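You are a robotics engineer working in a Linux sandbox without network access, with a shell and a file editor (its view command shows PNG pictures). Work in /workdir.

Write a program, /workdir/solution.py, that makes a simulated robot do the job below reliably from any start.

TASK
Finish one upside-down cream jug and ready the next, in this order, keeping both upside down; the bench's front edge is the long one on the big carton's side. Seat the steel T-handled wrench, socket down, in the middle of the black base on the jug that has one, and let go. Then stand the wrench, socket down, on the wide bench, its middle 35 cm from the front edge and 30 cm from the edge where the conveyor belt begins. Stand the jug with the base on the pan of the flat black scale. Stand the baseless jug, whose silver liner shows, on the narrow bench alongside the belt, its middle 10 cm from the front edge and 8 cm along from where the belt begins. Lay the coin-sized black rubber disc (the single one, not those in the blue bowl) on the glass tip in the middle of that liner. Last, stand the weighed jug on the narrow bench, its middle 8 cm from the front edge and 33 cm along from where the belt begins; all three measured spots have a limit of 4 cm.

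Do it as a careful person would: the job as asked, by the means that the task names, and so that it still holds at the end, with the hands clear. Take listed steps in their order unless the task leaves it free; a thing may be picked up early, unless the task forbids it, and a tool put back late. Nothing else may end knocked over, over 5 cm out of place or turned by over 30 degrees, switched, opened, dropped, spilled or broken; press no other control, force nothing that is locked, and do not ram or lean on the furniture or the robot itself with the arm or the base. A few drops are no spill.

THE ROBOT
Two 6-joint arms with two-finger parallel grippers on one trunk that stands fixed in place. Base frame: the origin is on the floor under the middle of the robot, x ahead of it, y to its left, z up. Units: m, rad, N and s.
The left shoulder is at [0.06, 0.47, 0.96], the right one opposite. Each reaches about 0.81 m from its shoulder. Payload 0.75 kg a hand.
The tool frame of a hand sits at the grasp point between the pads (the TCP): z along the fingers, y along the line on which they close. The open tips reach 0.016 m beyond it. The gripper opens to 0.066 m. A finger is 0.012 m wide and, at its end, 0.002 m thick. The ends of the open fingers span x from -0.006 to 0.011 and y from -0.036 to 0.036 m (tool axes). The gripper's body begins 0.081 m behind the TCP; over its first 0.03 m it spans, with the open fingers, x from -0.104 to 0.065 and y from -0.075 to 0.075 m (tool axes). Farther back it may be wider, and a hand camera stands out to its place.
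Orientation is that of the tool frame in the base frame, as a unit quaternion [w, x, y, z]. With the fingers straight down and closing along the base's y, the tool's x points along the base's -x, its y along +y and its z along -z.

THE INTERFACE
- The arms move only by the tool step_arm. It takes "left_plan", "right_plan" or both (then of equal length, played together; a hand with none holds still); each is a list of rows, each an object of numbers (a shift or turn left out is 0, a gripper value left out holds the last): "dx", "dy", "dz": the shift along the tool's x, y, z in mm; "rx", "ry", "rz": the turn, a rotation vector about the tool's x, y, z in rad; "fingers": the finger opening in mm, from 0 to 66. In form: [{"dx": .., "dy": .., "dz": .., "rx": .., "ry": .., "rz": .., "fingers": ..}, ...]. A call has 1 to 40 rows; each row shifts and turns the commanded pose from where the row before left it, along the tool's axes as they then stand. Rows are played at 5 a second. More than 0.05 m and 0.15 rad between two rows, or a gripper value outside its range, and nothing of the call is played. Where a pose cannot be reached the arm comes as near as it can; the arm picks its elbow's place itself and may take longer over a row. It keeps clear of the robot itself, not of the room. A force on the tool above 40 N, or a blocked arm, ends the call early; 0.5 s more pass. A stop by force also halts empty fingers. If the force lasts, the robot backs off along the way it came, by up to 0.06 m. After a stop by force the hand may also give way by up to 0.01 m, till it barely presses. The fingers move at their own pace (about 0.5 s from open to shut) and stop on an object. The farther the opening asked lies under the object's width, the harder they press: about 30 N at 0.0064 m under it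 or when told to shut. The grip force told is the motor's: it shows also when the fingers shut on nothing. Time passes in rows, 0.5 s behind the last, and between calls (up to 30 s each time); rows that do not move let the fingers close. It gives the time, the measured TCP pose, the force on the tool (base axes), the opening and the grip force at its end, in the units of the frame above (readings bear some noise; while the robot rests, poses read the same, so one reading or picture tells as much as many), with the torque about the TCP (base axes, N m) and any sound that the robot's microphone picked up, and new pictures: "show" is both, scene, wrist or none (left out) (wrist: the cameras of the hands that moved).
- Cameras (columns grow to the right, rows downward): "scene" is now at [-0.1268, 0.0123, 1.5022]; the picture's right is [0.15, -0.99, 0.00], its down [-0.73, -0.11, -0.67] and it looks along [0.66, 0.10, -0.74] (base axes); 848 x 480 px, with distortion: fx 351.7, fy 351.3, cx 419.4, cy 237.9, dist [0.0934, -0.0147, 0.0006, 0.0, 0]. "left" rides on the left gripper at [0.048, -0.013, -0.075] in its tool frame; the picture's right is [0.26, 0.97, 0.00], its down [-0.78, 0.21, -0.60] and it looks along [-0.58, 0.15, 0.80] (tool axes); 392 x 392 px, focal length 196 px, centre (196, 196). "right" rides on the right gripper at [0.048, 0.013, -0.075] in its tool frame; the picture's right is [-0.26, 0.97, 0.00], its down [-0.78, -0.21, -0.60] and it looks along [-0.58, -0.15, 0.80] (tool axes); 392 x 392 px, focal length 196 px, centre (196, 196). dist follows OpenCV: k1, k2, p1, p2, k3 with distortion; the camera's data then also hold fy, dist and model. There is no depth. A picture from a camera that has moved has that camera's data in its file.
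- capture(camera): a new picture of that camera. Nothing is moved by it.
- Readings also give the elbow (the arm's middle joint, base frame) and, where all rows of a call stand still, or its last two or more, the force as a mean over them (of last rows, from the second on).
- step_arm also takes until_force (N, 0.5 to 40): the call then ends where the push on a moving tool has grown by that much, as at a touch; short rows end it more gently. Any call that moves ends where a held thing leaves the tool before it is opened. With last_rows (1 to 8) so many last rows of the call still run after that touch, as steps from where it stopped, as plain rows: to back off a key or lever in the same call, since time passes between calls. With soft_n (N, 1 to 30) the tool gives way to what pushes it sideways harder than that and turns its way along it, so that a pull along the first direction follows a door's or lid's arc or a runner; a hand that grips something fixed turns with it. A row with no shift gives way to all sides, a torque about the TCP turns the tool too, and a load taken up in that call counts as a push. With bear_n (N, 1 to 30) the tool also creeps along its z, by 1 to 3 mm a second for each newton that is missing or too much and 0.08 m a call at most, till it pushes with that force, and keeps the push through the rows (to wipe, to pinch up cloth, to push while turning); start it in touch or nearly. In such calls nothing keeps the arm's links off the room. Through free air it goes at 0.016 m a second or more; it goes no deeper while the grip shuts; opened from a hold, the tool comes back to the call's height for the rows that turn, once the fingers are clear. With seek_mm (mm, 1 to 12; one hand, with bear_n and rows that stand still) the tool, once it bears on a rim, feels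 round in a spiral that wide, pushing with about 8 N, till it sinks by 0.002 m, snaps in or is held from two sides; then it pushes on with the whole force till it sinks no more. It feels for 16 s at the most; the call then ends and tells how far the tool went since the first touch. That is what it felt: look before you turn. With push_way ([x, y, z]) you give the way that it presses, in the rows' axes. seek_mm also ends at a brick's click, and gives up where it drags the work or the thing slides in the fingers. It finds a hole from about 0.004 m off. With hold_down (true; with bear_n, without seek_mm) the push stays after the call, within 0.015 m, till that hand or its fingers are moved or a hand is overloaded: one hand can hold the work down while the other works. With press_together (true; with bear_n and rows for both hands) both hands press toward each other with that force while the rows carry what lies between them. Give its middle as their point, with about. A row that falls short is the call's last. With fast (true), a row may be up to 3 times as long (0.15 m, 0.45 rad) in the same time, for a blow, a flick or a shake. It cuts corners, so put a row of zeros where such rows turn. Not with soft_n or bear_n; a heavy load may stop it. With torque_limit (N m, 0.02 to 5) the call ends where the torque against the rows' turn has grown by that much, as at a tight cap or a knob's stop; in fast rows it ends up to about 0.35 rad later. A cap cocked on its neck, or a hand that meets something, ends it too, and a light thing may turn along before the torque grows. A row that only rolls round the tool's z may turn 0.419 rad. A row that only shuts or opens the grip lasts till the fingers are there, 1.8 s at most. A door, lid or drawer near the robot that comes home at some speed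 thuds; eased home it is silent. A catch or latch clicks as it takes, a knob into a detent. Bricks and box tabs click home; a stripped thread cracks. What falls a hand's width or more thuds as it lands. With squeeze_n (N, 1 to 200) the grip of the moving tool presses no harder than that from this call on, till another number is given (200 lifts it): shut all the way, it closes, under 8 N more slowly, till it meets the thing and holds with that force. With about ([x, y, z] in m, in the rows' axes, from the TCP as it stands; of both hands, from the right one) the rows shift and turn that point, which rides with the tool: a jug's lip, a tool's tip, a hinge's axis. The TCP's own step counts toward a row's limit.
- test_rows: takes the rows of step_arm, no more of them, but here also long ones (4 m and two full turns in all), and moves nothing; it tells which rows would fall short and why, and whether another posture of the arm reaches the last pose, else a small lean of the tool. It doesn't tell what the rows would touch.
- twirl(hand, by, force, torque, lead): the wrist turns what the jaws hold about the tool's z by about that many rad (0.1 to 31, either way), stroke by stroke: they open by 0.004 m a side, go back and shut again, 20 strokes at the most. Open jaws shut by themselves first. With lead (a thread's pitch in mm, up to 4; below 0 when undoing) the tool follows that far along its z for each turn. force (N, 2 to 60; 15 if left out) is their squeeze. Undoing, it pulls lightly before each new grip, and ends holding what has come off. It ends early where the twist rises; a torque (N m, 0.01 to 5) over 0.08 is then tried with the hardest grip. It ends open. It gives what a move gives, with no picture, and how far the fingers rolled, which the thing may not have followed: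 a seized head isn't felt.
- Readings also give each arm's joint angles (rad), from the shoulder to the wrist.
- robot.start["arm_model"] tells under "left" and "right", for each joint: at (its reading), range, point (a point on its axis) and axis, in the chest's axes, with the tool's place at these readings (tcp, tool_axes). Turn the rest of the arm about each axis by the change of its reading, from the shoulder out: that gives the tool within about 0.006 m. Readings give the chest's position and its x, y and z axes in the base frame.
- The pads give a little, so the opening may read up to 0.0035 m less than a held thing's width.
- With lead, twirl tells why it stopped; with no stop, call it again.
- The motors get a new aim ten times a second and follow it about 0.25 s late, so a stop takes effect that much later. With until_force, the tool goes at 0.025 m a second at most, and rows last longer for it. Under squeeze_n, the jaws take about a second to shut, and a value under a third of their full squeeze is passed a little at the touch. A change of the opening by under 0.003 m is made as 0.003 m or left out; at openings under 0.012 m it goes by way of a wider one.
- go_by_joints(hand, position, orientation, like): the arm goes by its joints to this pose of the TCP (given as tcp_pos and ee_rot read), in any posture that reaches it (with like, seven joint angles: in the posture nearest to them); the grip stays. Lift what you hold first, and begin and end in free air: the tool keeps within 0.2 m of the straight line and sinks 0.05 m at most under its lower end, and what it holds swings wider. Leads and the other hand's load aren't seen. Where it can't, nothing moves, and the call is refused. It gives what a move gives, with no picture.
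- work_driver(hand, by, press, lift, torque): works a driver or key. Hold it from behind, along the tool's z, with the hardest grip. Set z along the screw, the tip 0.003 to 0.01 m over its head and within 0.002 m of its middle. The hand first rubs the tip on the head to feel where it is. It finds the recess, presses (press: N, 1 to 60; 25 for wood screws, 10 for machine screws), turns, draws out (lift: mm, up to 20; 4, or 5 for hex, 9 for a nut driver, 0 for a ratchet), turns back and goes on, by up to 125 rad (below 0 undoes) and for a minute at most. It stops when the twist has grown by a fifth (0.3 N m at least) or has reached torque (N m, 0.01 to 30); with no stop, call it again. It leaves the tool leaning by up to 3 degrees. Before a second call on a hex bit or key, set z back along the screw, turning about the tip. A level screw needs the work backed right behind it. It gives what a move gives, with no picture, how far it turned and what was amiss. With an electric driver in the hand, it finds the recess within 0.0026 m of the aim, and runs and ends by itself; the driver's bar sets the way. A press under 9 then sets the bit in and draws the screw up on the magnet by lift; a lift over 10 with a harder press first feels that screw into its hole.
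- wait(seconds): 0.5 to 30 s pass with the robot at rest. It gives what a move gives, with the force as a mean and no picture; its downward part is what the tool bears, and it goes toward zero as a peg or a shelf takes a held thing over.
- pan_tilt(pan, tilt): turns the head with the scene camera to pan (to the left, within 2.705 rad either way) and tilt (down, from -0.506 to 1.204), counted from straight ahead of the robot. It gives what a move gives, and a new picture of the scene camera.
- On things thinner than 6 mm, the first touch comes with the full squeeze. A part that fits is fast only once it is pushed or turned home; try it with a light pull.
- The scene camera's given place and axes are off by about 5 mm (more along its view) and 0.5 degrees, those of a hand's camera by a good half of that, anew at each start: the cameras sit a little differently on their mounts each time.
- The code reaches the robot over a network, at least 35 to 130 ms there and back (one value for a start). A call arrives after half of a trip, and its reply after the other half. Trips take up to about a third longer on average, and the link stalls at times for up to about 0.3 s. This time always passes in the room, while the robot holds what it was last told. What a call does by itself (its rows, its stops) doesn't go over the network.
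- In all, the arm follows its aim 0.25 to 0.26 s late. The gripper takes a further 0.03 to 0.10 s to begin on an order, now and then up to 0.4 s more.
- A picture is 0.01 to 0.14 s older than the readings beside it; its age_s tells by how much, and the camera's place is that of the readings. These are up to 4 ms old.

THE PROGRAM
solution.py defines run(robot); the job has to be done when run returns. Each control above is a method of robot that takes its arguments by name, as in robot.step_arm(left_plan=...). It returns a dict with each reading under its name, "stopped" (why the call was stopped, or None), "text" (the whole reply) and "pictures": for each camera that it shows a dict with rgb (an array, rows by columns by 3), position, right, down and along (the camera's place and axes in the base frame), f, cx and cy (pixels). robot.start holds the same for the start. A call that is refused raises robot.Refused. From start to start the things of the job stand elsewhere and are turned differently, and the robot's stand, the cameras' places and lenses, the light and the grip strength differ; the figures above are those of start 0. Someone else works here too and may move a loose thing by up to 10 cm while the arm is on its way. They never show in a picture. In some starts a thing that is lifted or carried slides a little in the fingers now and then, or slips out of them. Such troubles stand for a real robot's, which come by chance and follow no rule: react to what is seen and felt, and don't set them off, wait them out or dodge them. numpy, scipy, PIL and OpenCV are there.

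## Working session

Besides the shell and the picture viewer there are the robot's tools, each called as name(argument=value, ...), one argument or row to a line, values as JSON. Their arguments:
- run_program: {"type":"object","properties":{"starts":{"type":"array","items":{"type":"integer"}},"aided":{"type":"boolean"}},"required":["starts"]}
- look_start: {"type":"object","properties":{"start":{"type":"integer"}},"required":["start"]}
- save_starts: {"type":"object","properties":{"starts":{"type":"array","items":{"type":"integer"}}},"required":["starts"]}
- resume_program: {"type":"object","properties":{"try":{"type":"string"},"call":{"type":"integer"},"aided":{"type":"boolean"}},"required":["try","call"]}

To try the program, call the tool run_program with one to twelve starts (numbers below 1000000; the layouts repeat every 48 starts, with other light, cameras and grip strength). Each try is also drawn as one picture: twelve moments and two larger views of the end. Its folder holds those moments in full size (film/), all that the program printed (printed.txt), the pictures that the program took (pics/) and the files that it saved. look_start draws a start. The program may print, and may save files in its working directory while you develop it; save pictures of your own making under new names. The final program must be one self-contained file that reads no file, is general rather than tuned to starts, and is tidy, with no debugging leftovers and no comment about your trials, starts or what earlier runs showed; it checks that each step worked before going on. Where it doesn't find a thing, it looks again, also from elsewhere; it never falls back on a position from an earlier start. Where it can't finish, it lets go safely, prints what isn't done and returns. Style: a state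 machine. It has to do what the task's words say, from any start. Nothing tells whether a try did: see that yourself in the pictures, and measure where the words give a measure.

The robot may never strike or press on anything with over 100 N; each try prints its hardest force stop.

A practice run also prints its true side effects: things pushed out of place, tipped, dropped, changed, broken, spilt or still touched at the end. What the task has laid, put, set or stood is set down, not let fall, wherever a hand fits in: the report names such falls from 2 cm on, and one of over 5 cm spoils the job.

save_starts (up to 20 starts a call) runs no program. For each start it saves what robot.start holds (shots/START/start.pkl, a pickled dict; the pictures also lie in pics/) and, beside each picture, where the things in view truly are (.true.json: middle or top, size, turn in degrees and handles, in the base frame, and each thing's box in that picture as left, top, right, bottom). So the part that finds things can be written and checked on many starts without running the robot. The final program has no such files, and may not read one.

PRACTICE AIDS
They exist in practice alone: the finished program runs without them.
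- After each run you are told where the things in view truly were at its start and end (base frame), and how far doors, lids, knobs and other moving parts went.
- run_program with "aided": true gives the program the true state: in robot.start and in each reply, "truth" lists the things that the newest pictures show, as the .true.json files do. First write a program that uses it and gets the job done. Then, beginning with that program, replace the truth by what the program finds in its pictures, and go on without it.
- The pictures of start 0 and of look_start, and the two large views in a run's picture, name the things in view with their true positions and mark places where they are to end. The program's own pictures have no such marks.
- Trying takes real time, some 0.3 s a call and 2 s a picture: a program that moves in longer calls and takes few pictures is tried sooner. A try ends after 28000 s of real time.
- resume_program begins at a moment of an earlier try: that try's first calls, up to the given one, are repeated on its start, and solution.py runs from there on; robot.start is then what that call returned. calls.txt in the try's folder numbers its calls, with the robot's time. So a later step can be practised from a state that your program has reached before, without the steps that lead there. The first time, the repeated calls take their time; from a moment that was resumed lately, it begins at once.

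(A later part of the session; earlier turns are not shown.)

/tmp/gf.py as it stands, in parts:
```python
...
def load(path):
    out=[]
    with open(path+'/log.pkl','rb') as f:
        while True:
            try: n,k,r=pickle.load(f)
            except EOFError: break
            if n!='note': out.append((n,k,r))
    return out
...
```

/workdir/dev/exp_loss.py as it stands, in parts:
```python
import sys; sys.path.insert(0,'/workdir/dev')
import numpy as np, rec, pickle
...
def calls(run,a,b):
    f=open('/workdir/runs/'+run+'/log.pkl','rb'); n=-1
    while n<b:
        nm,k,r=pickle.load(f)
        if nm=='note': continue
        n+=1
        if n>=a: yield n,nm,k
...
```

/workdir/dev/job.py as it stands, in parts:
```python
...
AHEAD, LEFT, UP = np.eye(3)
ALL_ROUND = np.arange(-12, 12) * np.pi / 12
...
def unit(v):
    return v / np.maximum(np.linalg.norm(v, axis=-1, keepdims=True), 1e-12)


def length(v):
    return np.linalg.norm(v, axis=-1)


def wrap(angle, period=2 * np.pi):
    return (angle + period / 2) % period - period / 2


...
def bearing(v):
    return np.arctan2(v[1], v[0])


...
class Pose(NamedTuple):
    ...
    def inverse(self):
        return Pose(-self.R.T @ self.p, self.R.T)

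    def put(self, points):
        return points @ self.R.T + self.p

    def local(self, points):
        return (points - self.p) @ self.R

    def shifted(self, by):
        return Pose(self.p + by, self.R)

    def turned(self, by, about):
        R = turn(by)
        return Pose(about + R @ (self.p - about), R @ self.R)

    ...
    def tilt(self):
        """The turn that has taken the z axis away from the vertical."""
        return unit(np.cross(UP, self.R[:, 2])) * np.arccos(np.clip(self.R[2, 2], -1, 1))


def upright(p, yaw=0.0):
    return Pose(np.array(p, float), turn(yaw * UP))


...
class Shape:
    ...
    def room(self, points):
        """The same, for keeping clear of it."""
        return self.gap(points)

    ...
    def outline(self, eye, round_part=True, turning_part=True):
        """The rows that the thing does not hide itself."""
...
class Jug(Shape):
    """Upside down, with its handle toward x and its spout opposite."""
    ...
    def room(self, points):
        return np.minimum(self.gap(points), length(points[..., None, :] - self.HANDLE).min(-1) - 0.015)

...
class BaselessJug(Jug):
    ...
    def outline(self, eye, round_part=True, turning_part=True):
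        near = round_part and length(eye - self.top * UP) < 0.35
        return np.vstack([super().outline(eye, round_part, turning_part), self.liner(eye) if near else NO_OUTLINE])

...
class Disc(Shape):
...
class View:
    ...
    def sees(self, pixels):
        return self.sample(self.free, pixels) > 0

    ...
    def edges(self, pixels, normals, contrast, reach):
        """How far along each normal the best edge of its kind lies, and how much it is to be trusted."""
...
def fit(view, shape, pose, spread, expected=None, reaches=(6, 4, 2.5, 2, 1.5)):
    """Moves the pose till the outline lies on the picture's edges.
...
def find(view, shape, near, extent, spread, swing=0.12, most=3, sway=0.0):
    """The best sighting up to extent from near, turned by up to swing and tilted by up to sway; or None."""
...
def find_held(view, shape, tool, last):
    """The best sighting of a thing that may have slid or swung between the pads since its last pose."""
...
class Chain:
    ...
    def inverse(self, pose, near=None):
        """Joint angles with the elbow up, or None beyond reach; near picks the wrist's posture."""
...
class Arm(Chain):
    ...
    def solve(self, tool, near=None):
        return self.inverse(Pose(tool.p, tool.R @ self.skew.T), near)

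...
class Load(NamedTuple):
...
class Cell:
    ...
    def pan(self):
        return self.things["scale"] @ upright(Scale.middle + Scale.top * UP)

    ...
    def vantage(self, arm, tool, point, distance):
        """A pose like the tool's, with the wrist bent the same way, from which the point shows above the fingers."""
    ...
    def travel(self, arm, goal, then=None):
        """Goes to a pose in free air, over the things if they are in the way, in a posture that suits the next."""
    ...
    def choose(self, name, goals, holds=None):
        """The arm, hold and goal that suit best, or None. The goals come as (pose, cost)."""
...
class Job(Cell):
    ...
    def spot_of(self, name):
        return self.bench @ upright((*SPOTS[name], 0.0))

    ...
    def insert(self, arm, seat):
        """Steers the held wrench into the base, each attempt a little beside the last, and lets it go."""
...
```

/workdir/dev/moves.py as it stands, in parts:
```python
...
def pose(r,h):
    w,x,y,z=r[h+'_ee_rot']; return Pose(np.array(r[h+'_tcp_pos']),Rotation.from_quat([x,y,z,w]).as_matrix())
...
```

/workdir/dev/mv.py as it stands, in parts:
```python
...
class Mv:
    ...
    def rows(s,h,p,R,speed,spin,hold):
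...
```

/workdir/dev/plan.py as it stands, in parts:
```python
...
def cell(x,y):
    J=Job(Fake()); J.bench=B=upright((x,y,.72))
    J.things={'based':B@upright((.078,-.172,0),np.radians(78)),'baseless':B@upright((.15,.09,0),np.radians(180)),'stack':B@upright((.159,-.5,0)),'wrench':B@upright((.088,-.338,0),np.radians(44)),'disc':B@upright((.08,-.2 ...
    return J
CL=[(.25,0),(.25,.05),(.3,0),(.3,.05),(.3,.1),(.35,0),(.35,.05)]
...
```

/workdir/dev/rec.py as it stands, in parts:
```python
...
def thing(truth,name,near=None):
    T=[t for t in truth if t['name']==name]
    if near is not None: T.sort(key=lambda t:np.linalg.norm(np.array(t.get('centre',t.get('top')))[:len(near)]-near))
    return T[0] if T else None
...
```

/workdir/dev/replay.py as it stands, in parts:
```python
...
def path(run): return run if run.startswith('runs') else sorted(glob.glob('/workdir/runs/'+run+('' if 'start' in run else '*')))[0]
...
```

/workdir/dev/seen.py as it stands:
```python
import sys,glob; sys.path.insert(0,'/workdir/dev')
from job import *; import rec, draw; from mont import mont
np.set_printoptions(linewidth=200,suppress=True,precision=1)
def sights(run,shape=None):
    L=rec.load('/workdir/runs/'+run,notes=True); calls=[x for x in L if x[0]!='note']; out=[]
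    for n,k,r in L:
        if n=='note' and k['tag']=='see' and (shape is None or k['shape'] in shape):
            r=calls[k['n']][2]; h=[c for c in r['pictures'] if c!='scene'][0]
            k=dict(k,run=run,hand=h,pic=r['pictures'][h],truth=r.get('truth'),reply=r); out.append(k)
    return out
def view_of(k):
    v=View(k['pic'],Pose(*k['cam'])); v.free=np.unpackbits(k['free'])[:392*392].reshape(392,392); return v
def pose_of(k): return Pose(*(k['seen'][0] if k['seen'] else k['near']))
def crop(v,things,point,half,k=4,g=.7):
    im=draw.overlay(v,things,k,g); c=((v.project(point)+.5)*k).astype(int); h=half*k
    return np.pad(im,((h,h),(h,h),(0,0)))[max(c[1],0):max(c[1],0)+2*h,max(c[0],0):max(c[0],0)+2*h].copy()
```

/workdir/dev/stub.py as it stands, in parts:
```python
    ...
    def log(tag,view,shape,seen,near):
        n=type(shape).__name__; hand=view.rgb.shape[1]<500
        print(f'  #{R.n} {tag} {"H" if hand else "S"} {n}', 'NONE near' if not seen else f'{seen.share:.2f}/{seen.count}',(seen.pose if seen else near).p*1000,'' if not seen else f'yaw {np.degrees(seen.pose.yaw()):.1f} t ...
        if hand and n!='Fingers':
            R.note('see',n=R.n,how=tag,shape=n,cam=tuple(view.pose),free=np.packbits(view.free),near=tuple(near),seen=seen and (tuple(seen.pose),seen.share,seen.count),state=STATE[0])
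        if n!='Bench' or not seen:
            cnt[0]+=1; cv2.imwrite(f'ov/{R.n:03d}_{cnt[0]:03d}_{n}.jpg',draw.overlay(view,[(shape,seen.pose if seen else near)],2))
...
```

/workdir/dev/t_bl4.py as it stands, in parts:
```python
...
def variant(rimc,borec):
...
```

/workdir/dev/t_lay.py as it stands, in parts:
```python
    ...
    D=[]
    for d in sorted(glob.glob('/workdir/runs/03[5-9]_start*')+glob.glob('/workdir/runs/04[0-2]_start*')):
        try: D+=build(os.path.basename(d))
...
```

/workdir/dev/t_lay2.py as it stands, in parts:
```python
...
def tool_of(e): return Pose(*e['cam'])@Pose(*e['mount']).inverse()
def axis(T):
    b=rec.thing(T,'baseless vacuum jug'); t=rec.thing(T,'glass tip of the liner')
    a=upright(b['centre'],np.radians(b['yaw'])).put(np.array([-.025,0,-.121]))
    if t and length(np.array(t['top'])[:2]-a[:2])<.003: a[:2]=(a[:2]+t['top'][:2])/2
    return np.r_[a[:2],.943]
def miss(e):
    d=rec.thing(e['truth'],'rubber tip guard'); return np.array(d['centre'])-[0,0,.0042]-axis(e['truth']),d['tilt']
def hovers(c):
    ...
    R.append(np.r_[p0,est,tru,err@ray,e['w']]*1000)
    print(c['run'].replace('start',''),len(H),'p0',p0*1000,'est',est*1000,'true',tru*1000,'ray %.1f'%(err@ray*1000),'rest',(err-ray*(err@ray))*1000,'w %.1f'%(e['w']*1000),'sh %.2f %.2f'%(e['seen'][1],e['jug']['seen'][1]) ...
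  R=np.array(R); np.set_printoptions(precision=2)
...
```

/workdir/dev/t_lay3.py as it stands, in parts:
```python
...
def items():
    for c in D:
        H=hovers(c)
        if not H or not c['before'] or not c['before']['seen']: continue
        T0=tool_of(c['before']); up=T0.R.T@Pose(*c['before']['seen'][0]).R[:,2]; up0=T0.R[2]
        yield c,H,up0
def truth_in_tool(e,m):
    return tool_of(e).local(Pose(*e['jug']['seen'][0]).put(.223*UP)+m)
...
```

```bash
cd /workdir && cat > dev/t_lay4.py <<'E'
from t_lay3 import *
import job
def evaluate(variant,verbose=False):
    R=[]
    for c,H,up in items():
        T0=tool_of(c['before']); P=T0.inverse()@Pose(*c['before']['seen'][0]); mount=Pose(*c['before']['mount'])
        P=P.shifted(-P.p*LEFT+.0012*P.R[:,2]); errs=[]; hs={e['n']:m for e,m in H}
        for e in c['steps']:
            if e['n']>max(hs): break
            T=tool_of(e); v=view_of(e); s=min(.26+.71*e['w']/.029,1)
            sh=Disc(np.eye(3)-(1-s)*np.outer(P.R[1],P.R[1]))
            P=variant(v,sh,T,P,up,mount)
            if e['n'] in hs: errs.append(P.p-truth_in_tool(e,hs[e['n']]))
        err=errs[-1]; fw=unit(np.cross(LEFT,up)); R.append(np.array([err@fw,err[1],err@up])*1000)
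        if verbose and length(R[-1][:2]-[.6,0])>1.3: print('  ',c['run'],R[-1])
    R=np.array(R); np.set_printoptions(precision=2); m=R.mean(0)
    print(variant.__name__,'mean',m,'std',R.std(0),'worst',np.sort(length(R[:,:2]-m[:2]))[-4:])
def plain(v,sh,T,P,up,mount):
    s=find_held(v,sh,T,T@P); return T.inverse()@s.pose if s.share>sh.held_share and s.count>=15 else P
def slid(k):
    def f(v,sh,T,P,up,mount):
        P=plain(v,sh,T,P,up,mount); ray=unit(P.p-mount.p); h=(P.p-[.008,0,.016])@up-.0006
        return P.shifted(-k*ray*h/(ray@up))
    f.__name__=f'slid{k}'; return f
def refined(k):
    def f(v,sh,T,P,up,mount):
        P=plain(v,sh,T,P,up,mount); P=T.inverse()@fit(v,sh,T@P,[.0015]*3+[.03]*3,reaches=(2,1.5)).pose
        ray=unit(P.p-mount.p); h=(P.p-[.008,0,.016])@up-.0006
        return P.shifted(-k*ray*h/(ray@up))
    f.__name__=f'refined{k}'; return f
if __name__=='__main__':
    for f in (plain,slid(.3),slid(.5),slid(1),refined(0),refined(.3),refined(.5),refined(.7),refined(1)): evaluate(f,f.__name__=='refined0.5')
E
time ./py dev/t_lay4.py
```

```text
plain mean [ 0.61 -0.19  0.3 ] std [0.76 0.55 0.73] worst [1.58 1.61 1.82 1.94]
slid0.3 mean [ 0.58 -0.18  0.28] std [0.8  0.58 0.61] worst [1.67 1.79 2.07 2.15]
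slid0.5 mean [ 0.62 -0.2   0.21] std [0.84 0.58 0.63] worst [1.51 1.76 2.27 2.35]
slid1 mean [ 0.67 -0.21  0.12] std [0.98 0.6  0.81] worst [1.76 1.83 2.51 2.87]
refined0 mean [ 0.5  -0.14  0.37] std [0.79 0.57 0.75] worst [1.54 1.58 1.65 2.09]
refined0.3 mean [ 0.51 -0.15  0.33] std [0.7  0.57 0.57] worst [1.42 1.53 1.87 1.98]
   035_start9 [-0.28 -1.27  1.1 ]
   038_start20 [-1.63 -0.19  0.78]
   039_start54 [-0.51 -0.94  0.54]
   039_start60 [ 0.74 -1.3   0.85]
   039_start67 [ 0.68 -1.34  0.2 ]
   039_start68 [-1.34  0.98  0.18]
   040_start106 [-0.16 -1.49  0.18]
   042_start57 [-0.75 -0.17  1.05]
refined0.5 mean [ 0.55 -0.16  0.26] std [0.74 0.58 0.56] worst [1.39 1.51 2.18 2.2 ]
refined0.7 mean [ 0.59 -0.17  0.2 ] std [0.83 0.59 0.64] worst [1.49 1.51 2.39 2.43]
refined1 mean [ 0.65 -0.18  0.12] std [0.99 0.6  0.81] worst [1.71 1.75 2.67 2.83]
real	1m59.205s
user	1m51.184s
sys	0m8.183s
```

```bash
cd /workdir && cat > /tmp/rs.py <<'E'
import sys,glob,pickle; sys.path.insert(0,'/workdir/dev')
from job import *; import rec
np.set_printoptions(precision=2,suppress=True,linewidth=200)
def axis(T):
    b=rec.thing(T,'baseless vacuum jug'); t=rec.thing(T,'glass tip of the liner')
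    a=upright(b['centre'],np.radians(b['yaw'])).put(np.array([-.025,0,-.121]))
    if t and length(np.array(t['top'])[:2]-a[:2])<.003: a[:2]=(a[:2]+t['top'][:2])/2
    return np.r_[a[:2],.943]
R=[];Ln=[]
for d in sorted(glob.glob('/workdir/runs/03[5-9]_start*')+glob.glob('/workdir/runs/04[0-2]_start*')):
    f=open(d+'/log.pkl','rb')
    while True:
        try: nm,k,r=pickle.load(f)
        except EOFError: break
        if nm!='note': last=r; continue
        if k['tag']=='see' and k['how']=='rest' and k['shape']=='Disc' and k['seen'][1]>.6:
            t=rec.thing(last['truth'],'rubber tip guard')
            if not t: continue
            m=np.array(t['centre'])-[0,0,.0042]-axis(last['truth'])
            if length(m)>.012: continue
            cam=Pose(*k['cam']); fw=unit((k['near'][0]-cam.p)*[1,1,0]); e=k['seen'][0][0]-k['near'][0]-m
            (R if t['tilt']<5 else Ln).append(np.array([e@fw,e@np.cross(UP,fw),e[2]])*1000)
for X in (R,Ln): X=np.array(X); print(len(X),X.mean(0),X.std(0))
E
./py /tmp/rs.py; grep -h "is_seated" runs/03[5-9]*/out.txt runs/04[0-2]*/out.txt | wc -l; for r in runs/03[5-9]* runs/04[0-2]*; do awk -v r=$r '/lay_disc t=/{f=1} /stand_weighed t=/{f=0} f && /is_seated/ && !/-22[0-9]\./ {sub(/.*true /,""); sub(/ dyaw.*/,""); s=s" "$0; n++} END{if(n>1)print r,s}' $r/out.txt; done | cut -c1-200
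```

```text
55 [ 0.91  0.11 -0.39] [0.43 0.46 0.26]
19 [1.36 0.18 0.29] [0.78 1.06 0.6 ]
321
runs/036_start16  [ 0. -3.  6.] t23 [-0.   0.4 -0. ] t0
runs/036_start17  [-1.  -3.1  6. ] t23 [-0.   0.9  1. ] t0
runs/036_start19  [-19.1 -20.8  -3. ] t15 [-19.1 -20.8  -3. ] t15 [-19.1 -20.8  -3. ] t15 [-19.1 -20.8  -3. ] t15 [-19.1 -20.8  -3. ] t15 [-19.1 -20.8  -3. ] t15 [-19.1 -20.8  -3. ] t15 [-19.1 -20.8  
runs/037_start19  [-19.1 -20.8  -3. ] t15 [-0.1 -0.3  1. ] t0
runs/038_start28  [-0.2 -2.1  5. ] t22 [-0.2 -2.1  5. ] t22 [-0.2 -0.1  1. ] t0
runs/039_start50  [  78.    -2.9 -218. ] t147 ? cpu 5.3 ? cpu 5.5 ? cpu 3.4 ? cpu 3.7 ? cpu 4.7 ? cpu 5.1 ? cpu 4.9 ? cpu 4.7 ? cpu 4.6 ? cpu 5.0 ? cpu 0.0 ? cpu 6.4
runs/039_start54  [1.6 2.3 5. ] t22 [0.6 0.3 1. ] t0
runs/039_start58  [-6.1 -5.7  5. ] t26 [  0.9 -15.7   2. ] t22 [0.9 0.3 1. ] t0
runs/039_start66  [-1.9 -1.5  6. ] t23 [ 1.1 -0.5 -0. ] t0
runs/039_start67  [-3.3  0.   6. ] t24 [ 0.5 -1.3  1. ] t0
runs/040_start106  [-1.1  1.4  5. ] t22 [-0.1  0.4  1. ] t0
runs/040_start51  [-7.5 -1.8  5. ] t26 [ 1.5 -0.8 -0. ] t0
runs/041_start53  [ 1.  -2.6  6. ] t24 [ 0.  -2.4  5. ] t22 [0.  0.6 1. ] t0
runs/041_start56  [-2.4 -0.6  5. ] t22 [-0.4  1.4  1. ] t0
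runs/041_start57  [0.4 3.  5. ] t22 [-0.6  0.   1. ] t0
runs/042_start108  [4.  2.7 6. ] t25 [-3.   0.7  6. ] t24 [-35.1 -36.2 -18. ] t143 [-35.1 -36.2 -18. ] t143 [-35.1 -36.2 -18. ] t143 [-35.1 -36.2 -18. ] t143 [-35.1 -36.2 -18. ] t143 [-35.1 -36.2 -18.
runs/042_start50  [-1.8 -3.2  6. ] t23 [ 0.2 -0.2  1. ] t0
runs/042_start58  [-2.5 -1.8  6. ] t23 [0.5 0.2 1. ] t0
```

```bash
cd /workdir && sed -n '/^class Jug/,/^class BasedJug/p' src/p1*.py | head -75; cat > dev/t_lay5.py <<'E'
from t_lay3 import *
S=[]
for c,H,up in items():
    e,m=H[-1]; v=view_of(dict(e,free=e['jug']['free'])); S.append((v,Pose(*e['jug']['seen'][0]),Pose(*e['jug']['near'])))
def residuals():
    out={}
    for v,P,near in S:
        sh=BaselessJug(); eye=P.local(v.pose.p); rows=sh.outline(eye); px,nm=v.lay(rows,P); off,tr=v.edges(px,nm,rows[:,9:],2.5)
        depth=length(rows[:,:3]-eye)/196*1000
        for r,o,t,d,s in zip(rows,off,tr,depth,v.sees(px)):
            if not s: continue
            kind='liner' if r[2]<.225 and length(r[:2])<.066 else 'bore' if abs(length(r[:2])-Jug.BORE)<.0012 and r[2]>.235 else 'rim' if r[2]>.235 else 'other'
            a=int(abs(np.degrees(wrap(bearing(r[:3])-bearing(eye))))//30*30)
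            out.setdefault((kind,a),[]).append((o*d,t))
    for k in sorted(out):
        x=np.array(out[k]); g=x[x[:,1]>.5,0]
        if len(g)>20: print(k,len(x),len(g),'%.2f %.2f'%(np.median(g),1.48*np.median(abs(g-np.median(g)))))
residuals()
E
./py dev/t_lay5.py
```

```text
class Jug(Shape):
    """Upside down, with its handle toward x and its spout opposite."""

    top = 0.242
    middle = 0.0125 * AHEAD    # halfway between the axis and the middle with the handle counted in
    RIM, BORE = 0.0762, 0.074
    HEIGHTS = np.array([0.02, 0.06, 0.11, 0.16, 0.20, 0.242])
    RADII = np.array([0.0485, 0.0603, 0.0713, 0.0756, 0.0773, 0.0777])
    HANDLE = np.array([[0.086, 0, 0.197], [0.100, 0, 0.190], [0.111, 0, 0.170], [0.118, 0, 0.140], [0.122, 0, 0.110],
                       [0.120, 0, 0.080], [0.113, 0, 0.051], [0.104, 0, 0.037], [0.082, 0, 0.035]])
    HANDLE_SIZE = np.array([0.0114, 0.0057])
    SPOUT = np.array([[-0.050, 0, 0.028], [-0.060, 0, 0.015]])
    SPOUT_SIZE = 0.017

    def radius(self, z):
        return np.interp(z, self.HEIGHTS, self.RADII)

    def round_outline(self, eye):
        z = np.linspace(0.03, 0.232, 22)
        wall = np.interp(length(eye[:2]), [0.07, 0.12], [0.0, 0.0013])    # from the side, the wall shows past the rim
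        rim = circle(self.RIM + wall + self.flare(eye), self.top, self.dense(60, eye), LIT_CREAM)
        return np.vstack([flanks(z, self.radius(z), eye, CREAM), rim[rim[:, 6:9] @ eye < self.RIM]])

    def handle(self, eye):
        path = np.vstack([np.linspace(a, b, 3, endpoint=False) for a, b in zip(self.HANDLE, self.HANDLE[1:])])
        return tube(path, *self.HANDLE_SIZE, eye, CREAM)

    def spout(self, eye):
        end = egg(self.SPOUT[1], self.SPOUT_SIZE, eye, 20, CREAM)
        return np.vstack([tube(np.linspace(*self.SPOUT, 5), self.SPOUT_SIZE, self.SPOUT_SIZE, eye, CREAM),
                          end[end[:, 6:9] @ unit(self.SPOUT[1] - self.SPOUT[0]) > 0.15]])

    def turning_outline(self, eye):
        """Handle and spout, less what runs along the body's outline; before the body they are cream on cream."""
        rows = np.vstack([self.handle(eye), self.spout(eye)])
        sight = rows[:, None, :3] + unit(eye - rows[:, :3])[:, None] * np.linspace(-0.2, 0.25, 46)[:, None]
        passes = Jug.gap(self, sight).min(1)
        rows[passes < 0, 9:] = ANY
        return rows[np.abs(passes) > 0.006]

    def hulls(self, eye):
        return [part(eye)[:, :3] for part in (self.round_outline, self.handle, self.spout)]

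    def gap(self, points):
        return cylinder_gap(points, self.radius(points[..., 2]) - 0.0005, 0.0, self.top)

    def room(self, points):
        return np.minimum(self.gap(points), length(points[..., None, :] - self.HANDLE).min(-1) - 0.015)

    def skin(self):
        rings = [circle(radius, z, 20, ANY)[:, :3] for radius, z in zip(self.RADII, self.HEIGHTS)]
        return np.vstack(rings + [self.HANDLE + 0.008 * AHEAD])

    def darkness(self, view, pose):
        """How much darker the top's middle is than the body."""
        eye = pose.local(view.pose.p)
        body = circle(0.0755, self.top, 40, ANY)[:, :3]
        if length(eye[:2]) > 0.2:
            body = 0.077 * heading(bearing(eye) + np.linspace(-0.8, 0.8, 15)) + 0.2 * UP
        return view.colour(pose.put(body))[0] - view.colour(pose.put(circle(0.052, self.top, 40, ANY)[:, :3]))[0]


class BasedJug(Jug):
('bore', 30) 176 149 0.19 0.27
('bore', 60) 669 592 0.16 0.20
('bore', 90) 379 341 -0.11 0.26
('bore', 150) 565 541 -0.98 0.37
('liner', 30) 74 74 0.71 0.25
('liner', 60) 898 898 -0.23 0.49
('liner', 90) 845 845 0.12 0.22
('liner', 120) 404 385 0.51 0.57
('liner', 150) 115 114 0.94 0.29
('rim', 30) 110 104 -0.13 0.17
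('rim', 60) 813 762 -0.08 0.16
('rim', 90) 561 503 -0.01 0.11
('rim', 150) 836 827 0.06 0.12
```

```bash
cd /workdir && cat dev/plan.py | head -70; cat dev/ed.py; cat /tmp/rr.py | head -40
```

```text
import sys,pickle; sys.path.insert(0,'/workdir/dev')
from job import *
np.set_printoptions(suppress=True,precision=0,linewidth=220)
class Fake:
    class Refused(Exception): pass
    def __init__(s): s.start=pickle.load(open('/workdir/shots/0/start.pkl','rb'))
def cell(x,y):
    J=Job(Fake()); J.bench=B=upright((x,y,.72))
    J.things={'based':B@upright((.078,-.172,0),np.radians(78)),'baseless':B@upright((.15,.09,0),np.radians(180)),'stack':B@upright((.159,-.5,0)),'wrench':B@upright((.088,-.338,0),np.radians(44)),'disc':B@upright((.08,-.26,0)),'scale':B@upright((.25,-.268,0))}
    return J
CL=[(.25,0),(.25,.05),(.3,0),(.3,.05),(.3,.1),(.35,0),(.35,.05)]
def show(J,name,c):
    arm,h,g=c; T=J.things[name]@h.tool; a,b=arm.solve(T),arm.solve(g@h.tool)
    f=lambda q:f'{np.degrees(q)} s {arm.stretch(q):.3f} r {length((arm.forward(q).p-arm.shoulder)[:2]):.2f}'
    print(f'  {name:8} {arm.hand:5} {f(a)} -> {f(b)}')
if __name__=='__main__':
  for x,y in CL:
    J=cell(x,y); print(x,y)
    jug,wrench=J.things['based'],J.things['wrench']
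    seats=[jug@upright(BasedJug.SEAT*UP,np.pi/4+k*np.pi/2) for k in range(4)]
    c=J.choose('wrench',[(s,.3*abs(wrap(s.yaw()-wrench.yaw()))+J.onward_strain(s)) for s in seats]); show(J,'wrench',c); J.things['wrench']=c[2]
    for name,place,later in (('wrench',J.spot_of('wrench'),()),('based',J.pan(),[J.spot_of('baseless').p]),('baseless',J.spot_of('baseless'),[J.spot_of('based').p]),('disc',None,()),('based',J.spot_of('based'),())):
        G=J.goals(name,J.things[name],place,later) if place else [(upright(J.things['baseless'].put(BaselessJug.SEAT*UP),yaw),.2*abs(yaw)) for yaw in np.arange(-12,12)*np.pi/12]
        c=J.choose(name,G); show(J,name,c); J.things[name]=c[2]
def sub(f,a,b,n=1):
    f=f if '/' in f else __import__('glob').glob(f'/workdir/src/p{f}*.py')[0]
    s=open(f).read(); assert s.count(a)>=1,(f,a); open(f,'w').write(s.replace(a,b) if n==0 else s.replace(a,b,n))
def cut(f,a,b,new):
    f=f if '/' in f else __import__('glob').glob(f'/workdir/src/p{f}*.py')[0]
    s=open(f).read(); i=s.index(a); j=s.index(b,i) if b else len(s); open(f,'w').write(s[:i]+new+s[j:])
import sys; sys.path.insert(0,'/workdir/dev')
from plan import *
rng=np.random.default_rng(0)
def rooms(J,arm,q):
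    T=arm.tool(q); P=[arm.body(q),T.put(grid([0.004],[-.04,0,.04],[.016,-.03]))]
    if arm.load: P.append((T@arm.load.pose).put(arm.load.shape.skin()))
    P=np.vstack(P); return [SHAPES['baseless'].room(J.things['baseless'].local(P)).min(),Bench().room(J.bench.local(P)).min()+.02,P[:,2].min()-.72]
for x,y in CL:
  for bl in ((.11,.075,180),(.19,.105,0),(.17,.085,180)):
    J=cell(x,y); J.things['baseless']=J.bench@upright((*bl[:2],0),np.radians(bl[2])); W=J.things['wrench']=J.things['based']@upright(BasedJug.SEAT*UP,np.pi/4+np.pi/2)
    arm,h,g=J.choose('wrench',J.goals('wrench',W,J.spot_of('wrench')))
    arm.mount=Pose(np.array([.048,-.013,-.075]),np.eye(3)); T=W@h.tool; V=J.vantage(arm,T,W.put(.06*UP),.22); qv=arm.solve(V,arm.solve(T)); qb=arm.solve(backed(T,.06),arm.solve(T)); q=arm.solve(T.shifted(.028*UP),arm.solve(T))
    qg=arm.posture(g@h.tool,q)
    print(x,y,'take',np.degrees(arm.solve(T)),'goal',np.degrees(qg),end=' ')
    J.things.pop('wrench'); arm.load=Load('wrench',Wrench(),h,h.tool.inverse(),W,.006,arm.sag)
    arm.joints=lambda:q; P=[]; Q=[]
    def swing(path,**k): Q[:]=path
    arm.swing=swing
    J.travel(arm,J.holding(arm,g.shifted(.04*UP)),then=J.holding(arm,g))
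    P=[arm.tool(p)@arm.load.pose for p in Q]
    print('tilt %.0f'%np.degrees(np.arccos(min(p.R[2,2] for p in P))),'room',np.min([rooms(J,arm,p) for p in Q[3:]+[qg]],0)*1000,'str',sum(abs(p[4])<.17 for p in Q),'mid %.2f'%max(length((p.p-arm.shoulder)[:2]) for p in P[10:-8]),end=' ')
    arm.load=None; J.things['wrench']=g; q=arm.solve(backed(g@h.tool,.06),qg); print('back',np.array(rooms(J,arm,q))*1000,end=' ')
    J.travel(arm,fingers_down((0.28,0.52,1.15),0,.1)); print('park',np.min([rooms(J,arm,p) for p in Q],0)*1000,'%.0f'%(1000*min(J.room(arm,p) for p in Q)),sum(abs(p[4])<.17 for p in Q))
```

```bash
cd /workdir && cat > /tmp/dr.py <<'E'
import sys; sys.path.insert(0,'/workdir/dev')
from plan import *
for x,y in CL+[(.35,.1),(.25,.1)]:
  for yaw in (180,):
    J=cell(x,y); J.things['baseless']=jug=J.bench@upright((.1,-.08,0),np.radians(yaw)); J.things['based']=J.pan()@upright((0,0,0),np.radians(78)); J.things['wrench']=J.spot_of('wrench')
    arm,h,g=J.choose('disc',[(upright(jug.put(BaselessJug.SEAT*UP),a),.2*abs(a)) for a in ALL_ROUND])
    arm.mount=Pose(np.array([.048,.013,-.075]),np.eye(3)); D=J.things.pop('disc'); T=D@h.tool
    q=arm.solve(T.shifted(.03*UP)); arm.load=Load('disc',Disc(),h,h.tool.inverse(),D,.023,arm.sag); arm.joints=lambda:q; Q=[]
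    def swing(path,**k): Q[:]=path
    arm.swing=swing
    for mode in sys.argv[1:]:
        tool=g@h.tool
        if mode=='v': J.travel(arm,J.vantage(arm,tool,jug.put(Jug.top*UP),.25),then=tool)
        else: J.travel(arm,tool.shifted(float(mode)*UP),then=tool)
        P=np.array([J.bench.local((arm.tool(p)@arm.load.pose).p) for p in [q]+Q])*1000
        print(x,y,mode,len(Q),'len %.0f'%length(np.diff(P,axis=0)).sum(),'minu %.0f top %.0f room %.0f'%(P[:,0].min(),P[:,2].max(),1000*min(J.room(arm,p) for p in Q)),P[4::5].round().astype(int).tolist())
E
./py /tmp/dr.py v .06
```

```text
0.25 0 v 35 len 514 minu 33 top 390 room 25 [[77, -262, 69], [67, -270, 123], [59, -276, 205], [50, -284, 266], [33, -297, 363], [59, -230, 380], [72, -136, 390]]
0.25 0 .06 43 len 615 minu 33 top 371 room 25 [[77, -262, 69], [67, -270, 123], [59, -276, 205], [50, -284, 266], [33, -297, 363], [52, -246, 370], [65, -153, 367], [74, -114, 343]]
0.25 0.05 v 33 len 504 minu 37 top 385 room 27 [[75, -261, 78], [68, -271, 127], [57, -282, 224], [50, -288, 289], [39, -298, 363], [76, -206, 381]]
0.25 0.05 .06 42 len 617 minu 37 top 371 room 27 [[75, -261, 78], [68, -271, 127], [57, -282, 224], [50, -288, 289], [38, -299, 363], [61, -230, 371], [68, -142, 364], [85, -104, 324]]
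0.3 0 v 32 len 499 minu 30 top 386 room 27 [[75, -261, 77], [66, -269, 127], [53, -277, 224], [46, -282, 290], [33, -289, 364], [76, -189, 382]]
0.3 0 .06 40 len 613 minu 30 top 369 room 27 [[75, -261, 77], [66, -269, 127], [53, -277, 224], [46, -282, 290], [32, -290, 363], [59, -203, 369], [61, -125, 362], [97, -83, 289]]
0.3 0.05 v 33 len 501 minu 33 top 384 room 31 [[75, -263, 77], [67, -271, 127], [55, -280, 224], [48, -286, 289], [35, -294, 363], [59, -199, 380]]
0.3 0.05 .06 43 len 615 minu 33 top 372 room 31 [[75, -263, 77], [67, -271, 127], [55, -280, 224], [48, -286, 289], [35, -295, 363], [57, -225, 372], [64, -139, 365], [79, -107, 333]]
0.3 0.1 v 34 len 480 minu 37 top 372 room 36 [[77, -265, 78], [68, -272, 127], [58, -283, 224], [49, -291, 303], [38, -291, 361], [50, -215, 363], [63, -165, 372]]
0.3 0.1 .06 41 len 614 minu 37 top 364 room 36 [[77, -265, 78], [68, -272, 127], [58, -283, 224], [49, -291, 303], [39, -289, 363], [56, -192, 364], [66, -129, 362], [94, -89, 300]]
0.35 0 v 31 len 495 minu 28 top 384 room 31 [[75, -262, 77], [65, -268, 129], [49, -278, 236], [40, -283, 315], [35, -273, 366], [59, -160, 382]]
0.35 0 .06 41 len 612 minu 28 top 369 room 31 [[75, -262, 77], [65, -268, 129], [49, -278, 236], [40, -283, 315], [33, -279, 364], [57, -189, 369], [58, -122, 362], [92, -88, 300]]
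0.35 0.05 v 33 len 482 minu 31 top 372 room 36 [[75, -262, 78], [66, -269, 127], [53, -278, 224], [44, -284, 302], [35, -285, 361], [49, -203, 365]]
0.35 0.05 .06 40 len 614 minu 31 top 364 room 36 [[75, -262, 78], [66, -269, 127], [53, -278, 224], [44, -284, 302], [37, -283, 363], [62, -183, 364], [63, -122, 358], [98, -82, 288]]
0.35 0.1 v 28 len 478 minu 34 top 372 room 36 [[74, -264, 87], [66, -271, 146], [51, -285, 242], [36, -296, 353], [55, -235, 367]]
0.35 0.1 .06 43 len 616 minu 34 top 369 room 36 [[74, -264, 87], [66, -271, 146], [51, -285, 242], [36, -296, 353], [46, -271, 366], [65, -190, 369], [63, -129, 362], [83, -102, 324]]
0.25 0.1 v 35 len 508 minu 41 top 384 room 36 [[78, -265, 78], [69, -273, 127], [60, -285, 224], [53, -291, 290], [41, -302, 363], [52, -221, 376], [58, -143, 384]]
0.25 0.1 .06 42 len 615 minu 41 top 366 room 36 [[78, -265, 78], [69, -273, 127], [60, -285, 224], [53, -291, 290], [41, -302, 362], [56, -217, 366], [69, -135, 362], [89, -99, 316]]
```

```bash
cd /workdir && cat > dev/t_lay6.py <<'E'
from t_lay2 import *
import time
rng=np.random.default_rng(1); R=[]; t0=time.time()
for c in D:
    for e in c['steps']:
        try: m,t=miss(e)
        except Exception: continue
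        if not('jug' in e and e['jug']['seen'] and .036<m[2]<.07): continue
        v=view_of(dict(e,free=e['jug']['free'])); P=Pose(*e['jug']['seen'][0]); top=.242*UP
        near=P.turned(np.r_[rng.normal(0,.035,2),rng.normal(0,.08)],P.put(top)).shifted(rng.uniform(-1,1,3)*[.025,.025,.012])
        s=find(v,BaselessJug(),near,(.04,.04,.018),np.array(HAND_SPREAD),.12,3,.07)
        if not s: print(c['run'],e['n'],'NONE',e['jug']['seen'][1:],m*1000); R.append([99]*3); break
        d=(s.pose.put(top)-P.put(top))*1000; tl=np.degrees(length(s.pose.tilt()-P.tilt())); R.append([length(d),tl,s.share])
        if length(d)>1.5 or tl>1.5: print(c['run'],e['n'],d,'%.1f %.2f/%d'%(tl,s.share,s.count),e['jug']['seen'][1:],m*1000)
        break
R=np.array(R); print(len(R),np.median(R,0),(time.time()-t0)/len(R))
E
./py dev/t_lay6.py
```

```text
Traceback (most recent call last):
  File "/workdir/dev/t_lay6.py", line 11, in <module>
    s=find(v,BaselessJug(),near,(.04,.04,.018),np.array(HAND_SPREAD),.12,3,.07)
  File "/workdir/dev/job.py", line 731, in find
    for pose in search(view, shape, near.turned(tilt, near.put(shape.top * UP)), np.array(extent), turns, most):
                ~~~~~~^^^^^^^^^^^^^^^^^^^^^^^^^^^^^^^^^^^^^^^^^^^^^^^^^^^^^^^^^^^^^^^^^^^^^^^^^^^^^^^^^^^^^^^^^
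  File "/workdir/dev/job.py", line 708, in search
    scores = view.match(shape.outline(pose.local(view.pose.p), turning_part=False), pose, shifts)
  File "/workdir/dev/job.py", line 630, in match
    right, down = (self.sample(slope, pixels) for slope in self.slopes)
    ^^^^^^^^^^^
  File "/workdir/dev/job.py", line 630, in <genexpr>
    right, down = (self.sample(slope, pixels) for slope in self.slopes)
                   ~~~~~~~~~~~^^^^^^^^^^^^^^^
  File "/workdir/dev/job.py", line 585, in sample
    values = cv2.remap(image, sheet, None, cv2.INTER_LINEAR).reshape((-1,) + image.shape[2:])
             ~~~~~~~~~^^^^^^^^^^^^^^^^^^^^^^^^^^^^^^^^^^^^^^
cv2.error: OpenCV(4.12.0) /io/opencv/modules/imgproc/src/imgwarp.cpp:1713: error: (-215:Assertion failed) dst.cols < SHRT_MAX && dst.rows < SHRT_MAX && src.cols < SHRT_MAX && src.rows < SHRT_MAX in function 'remap'
```

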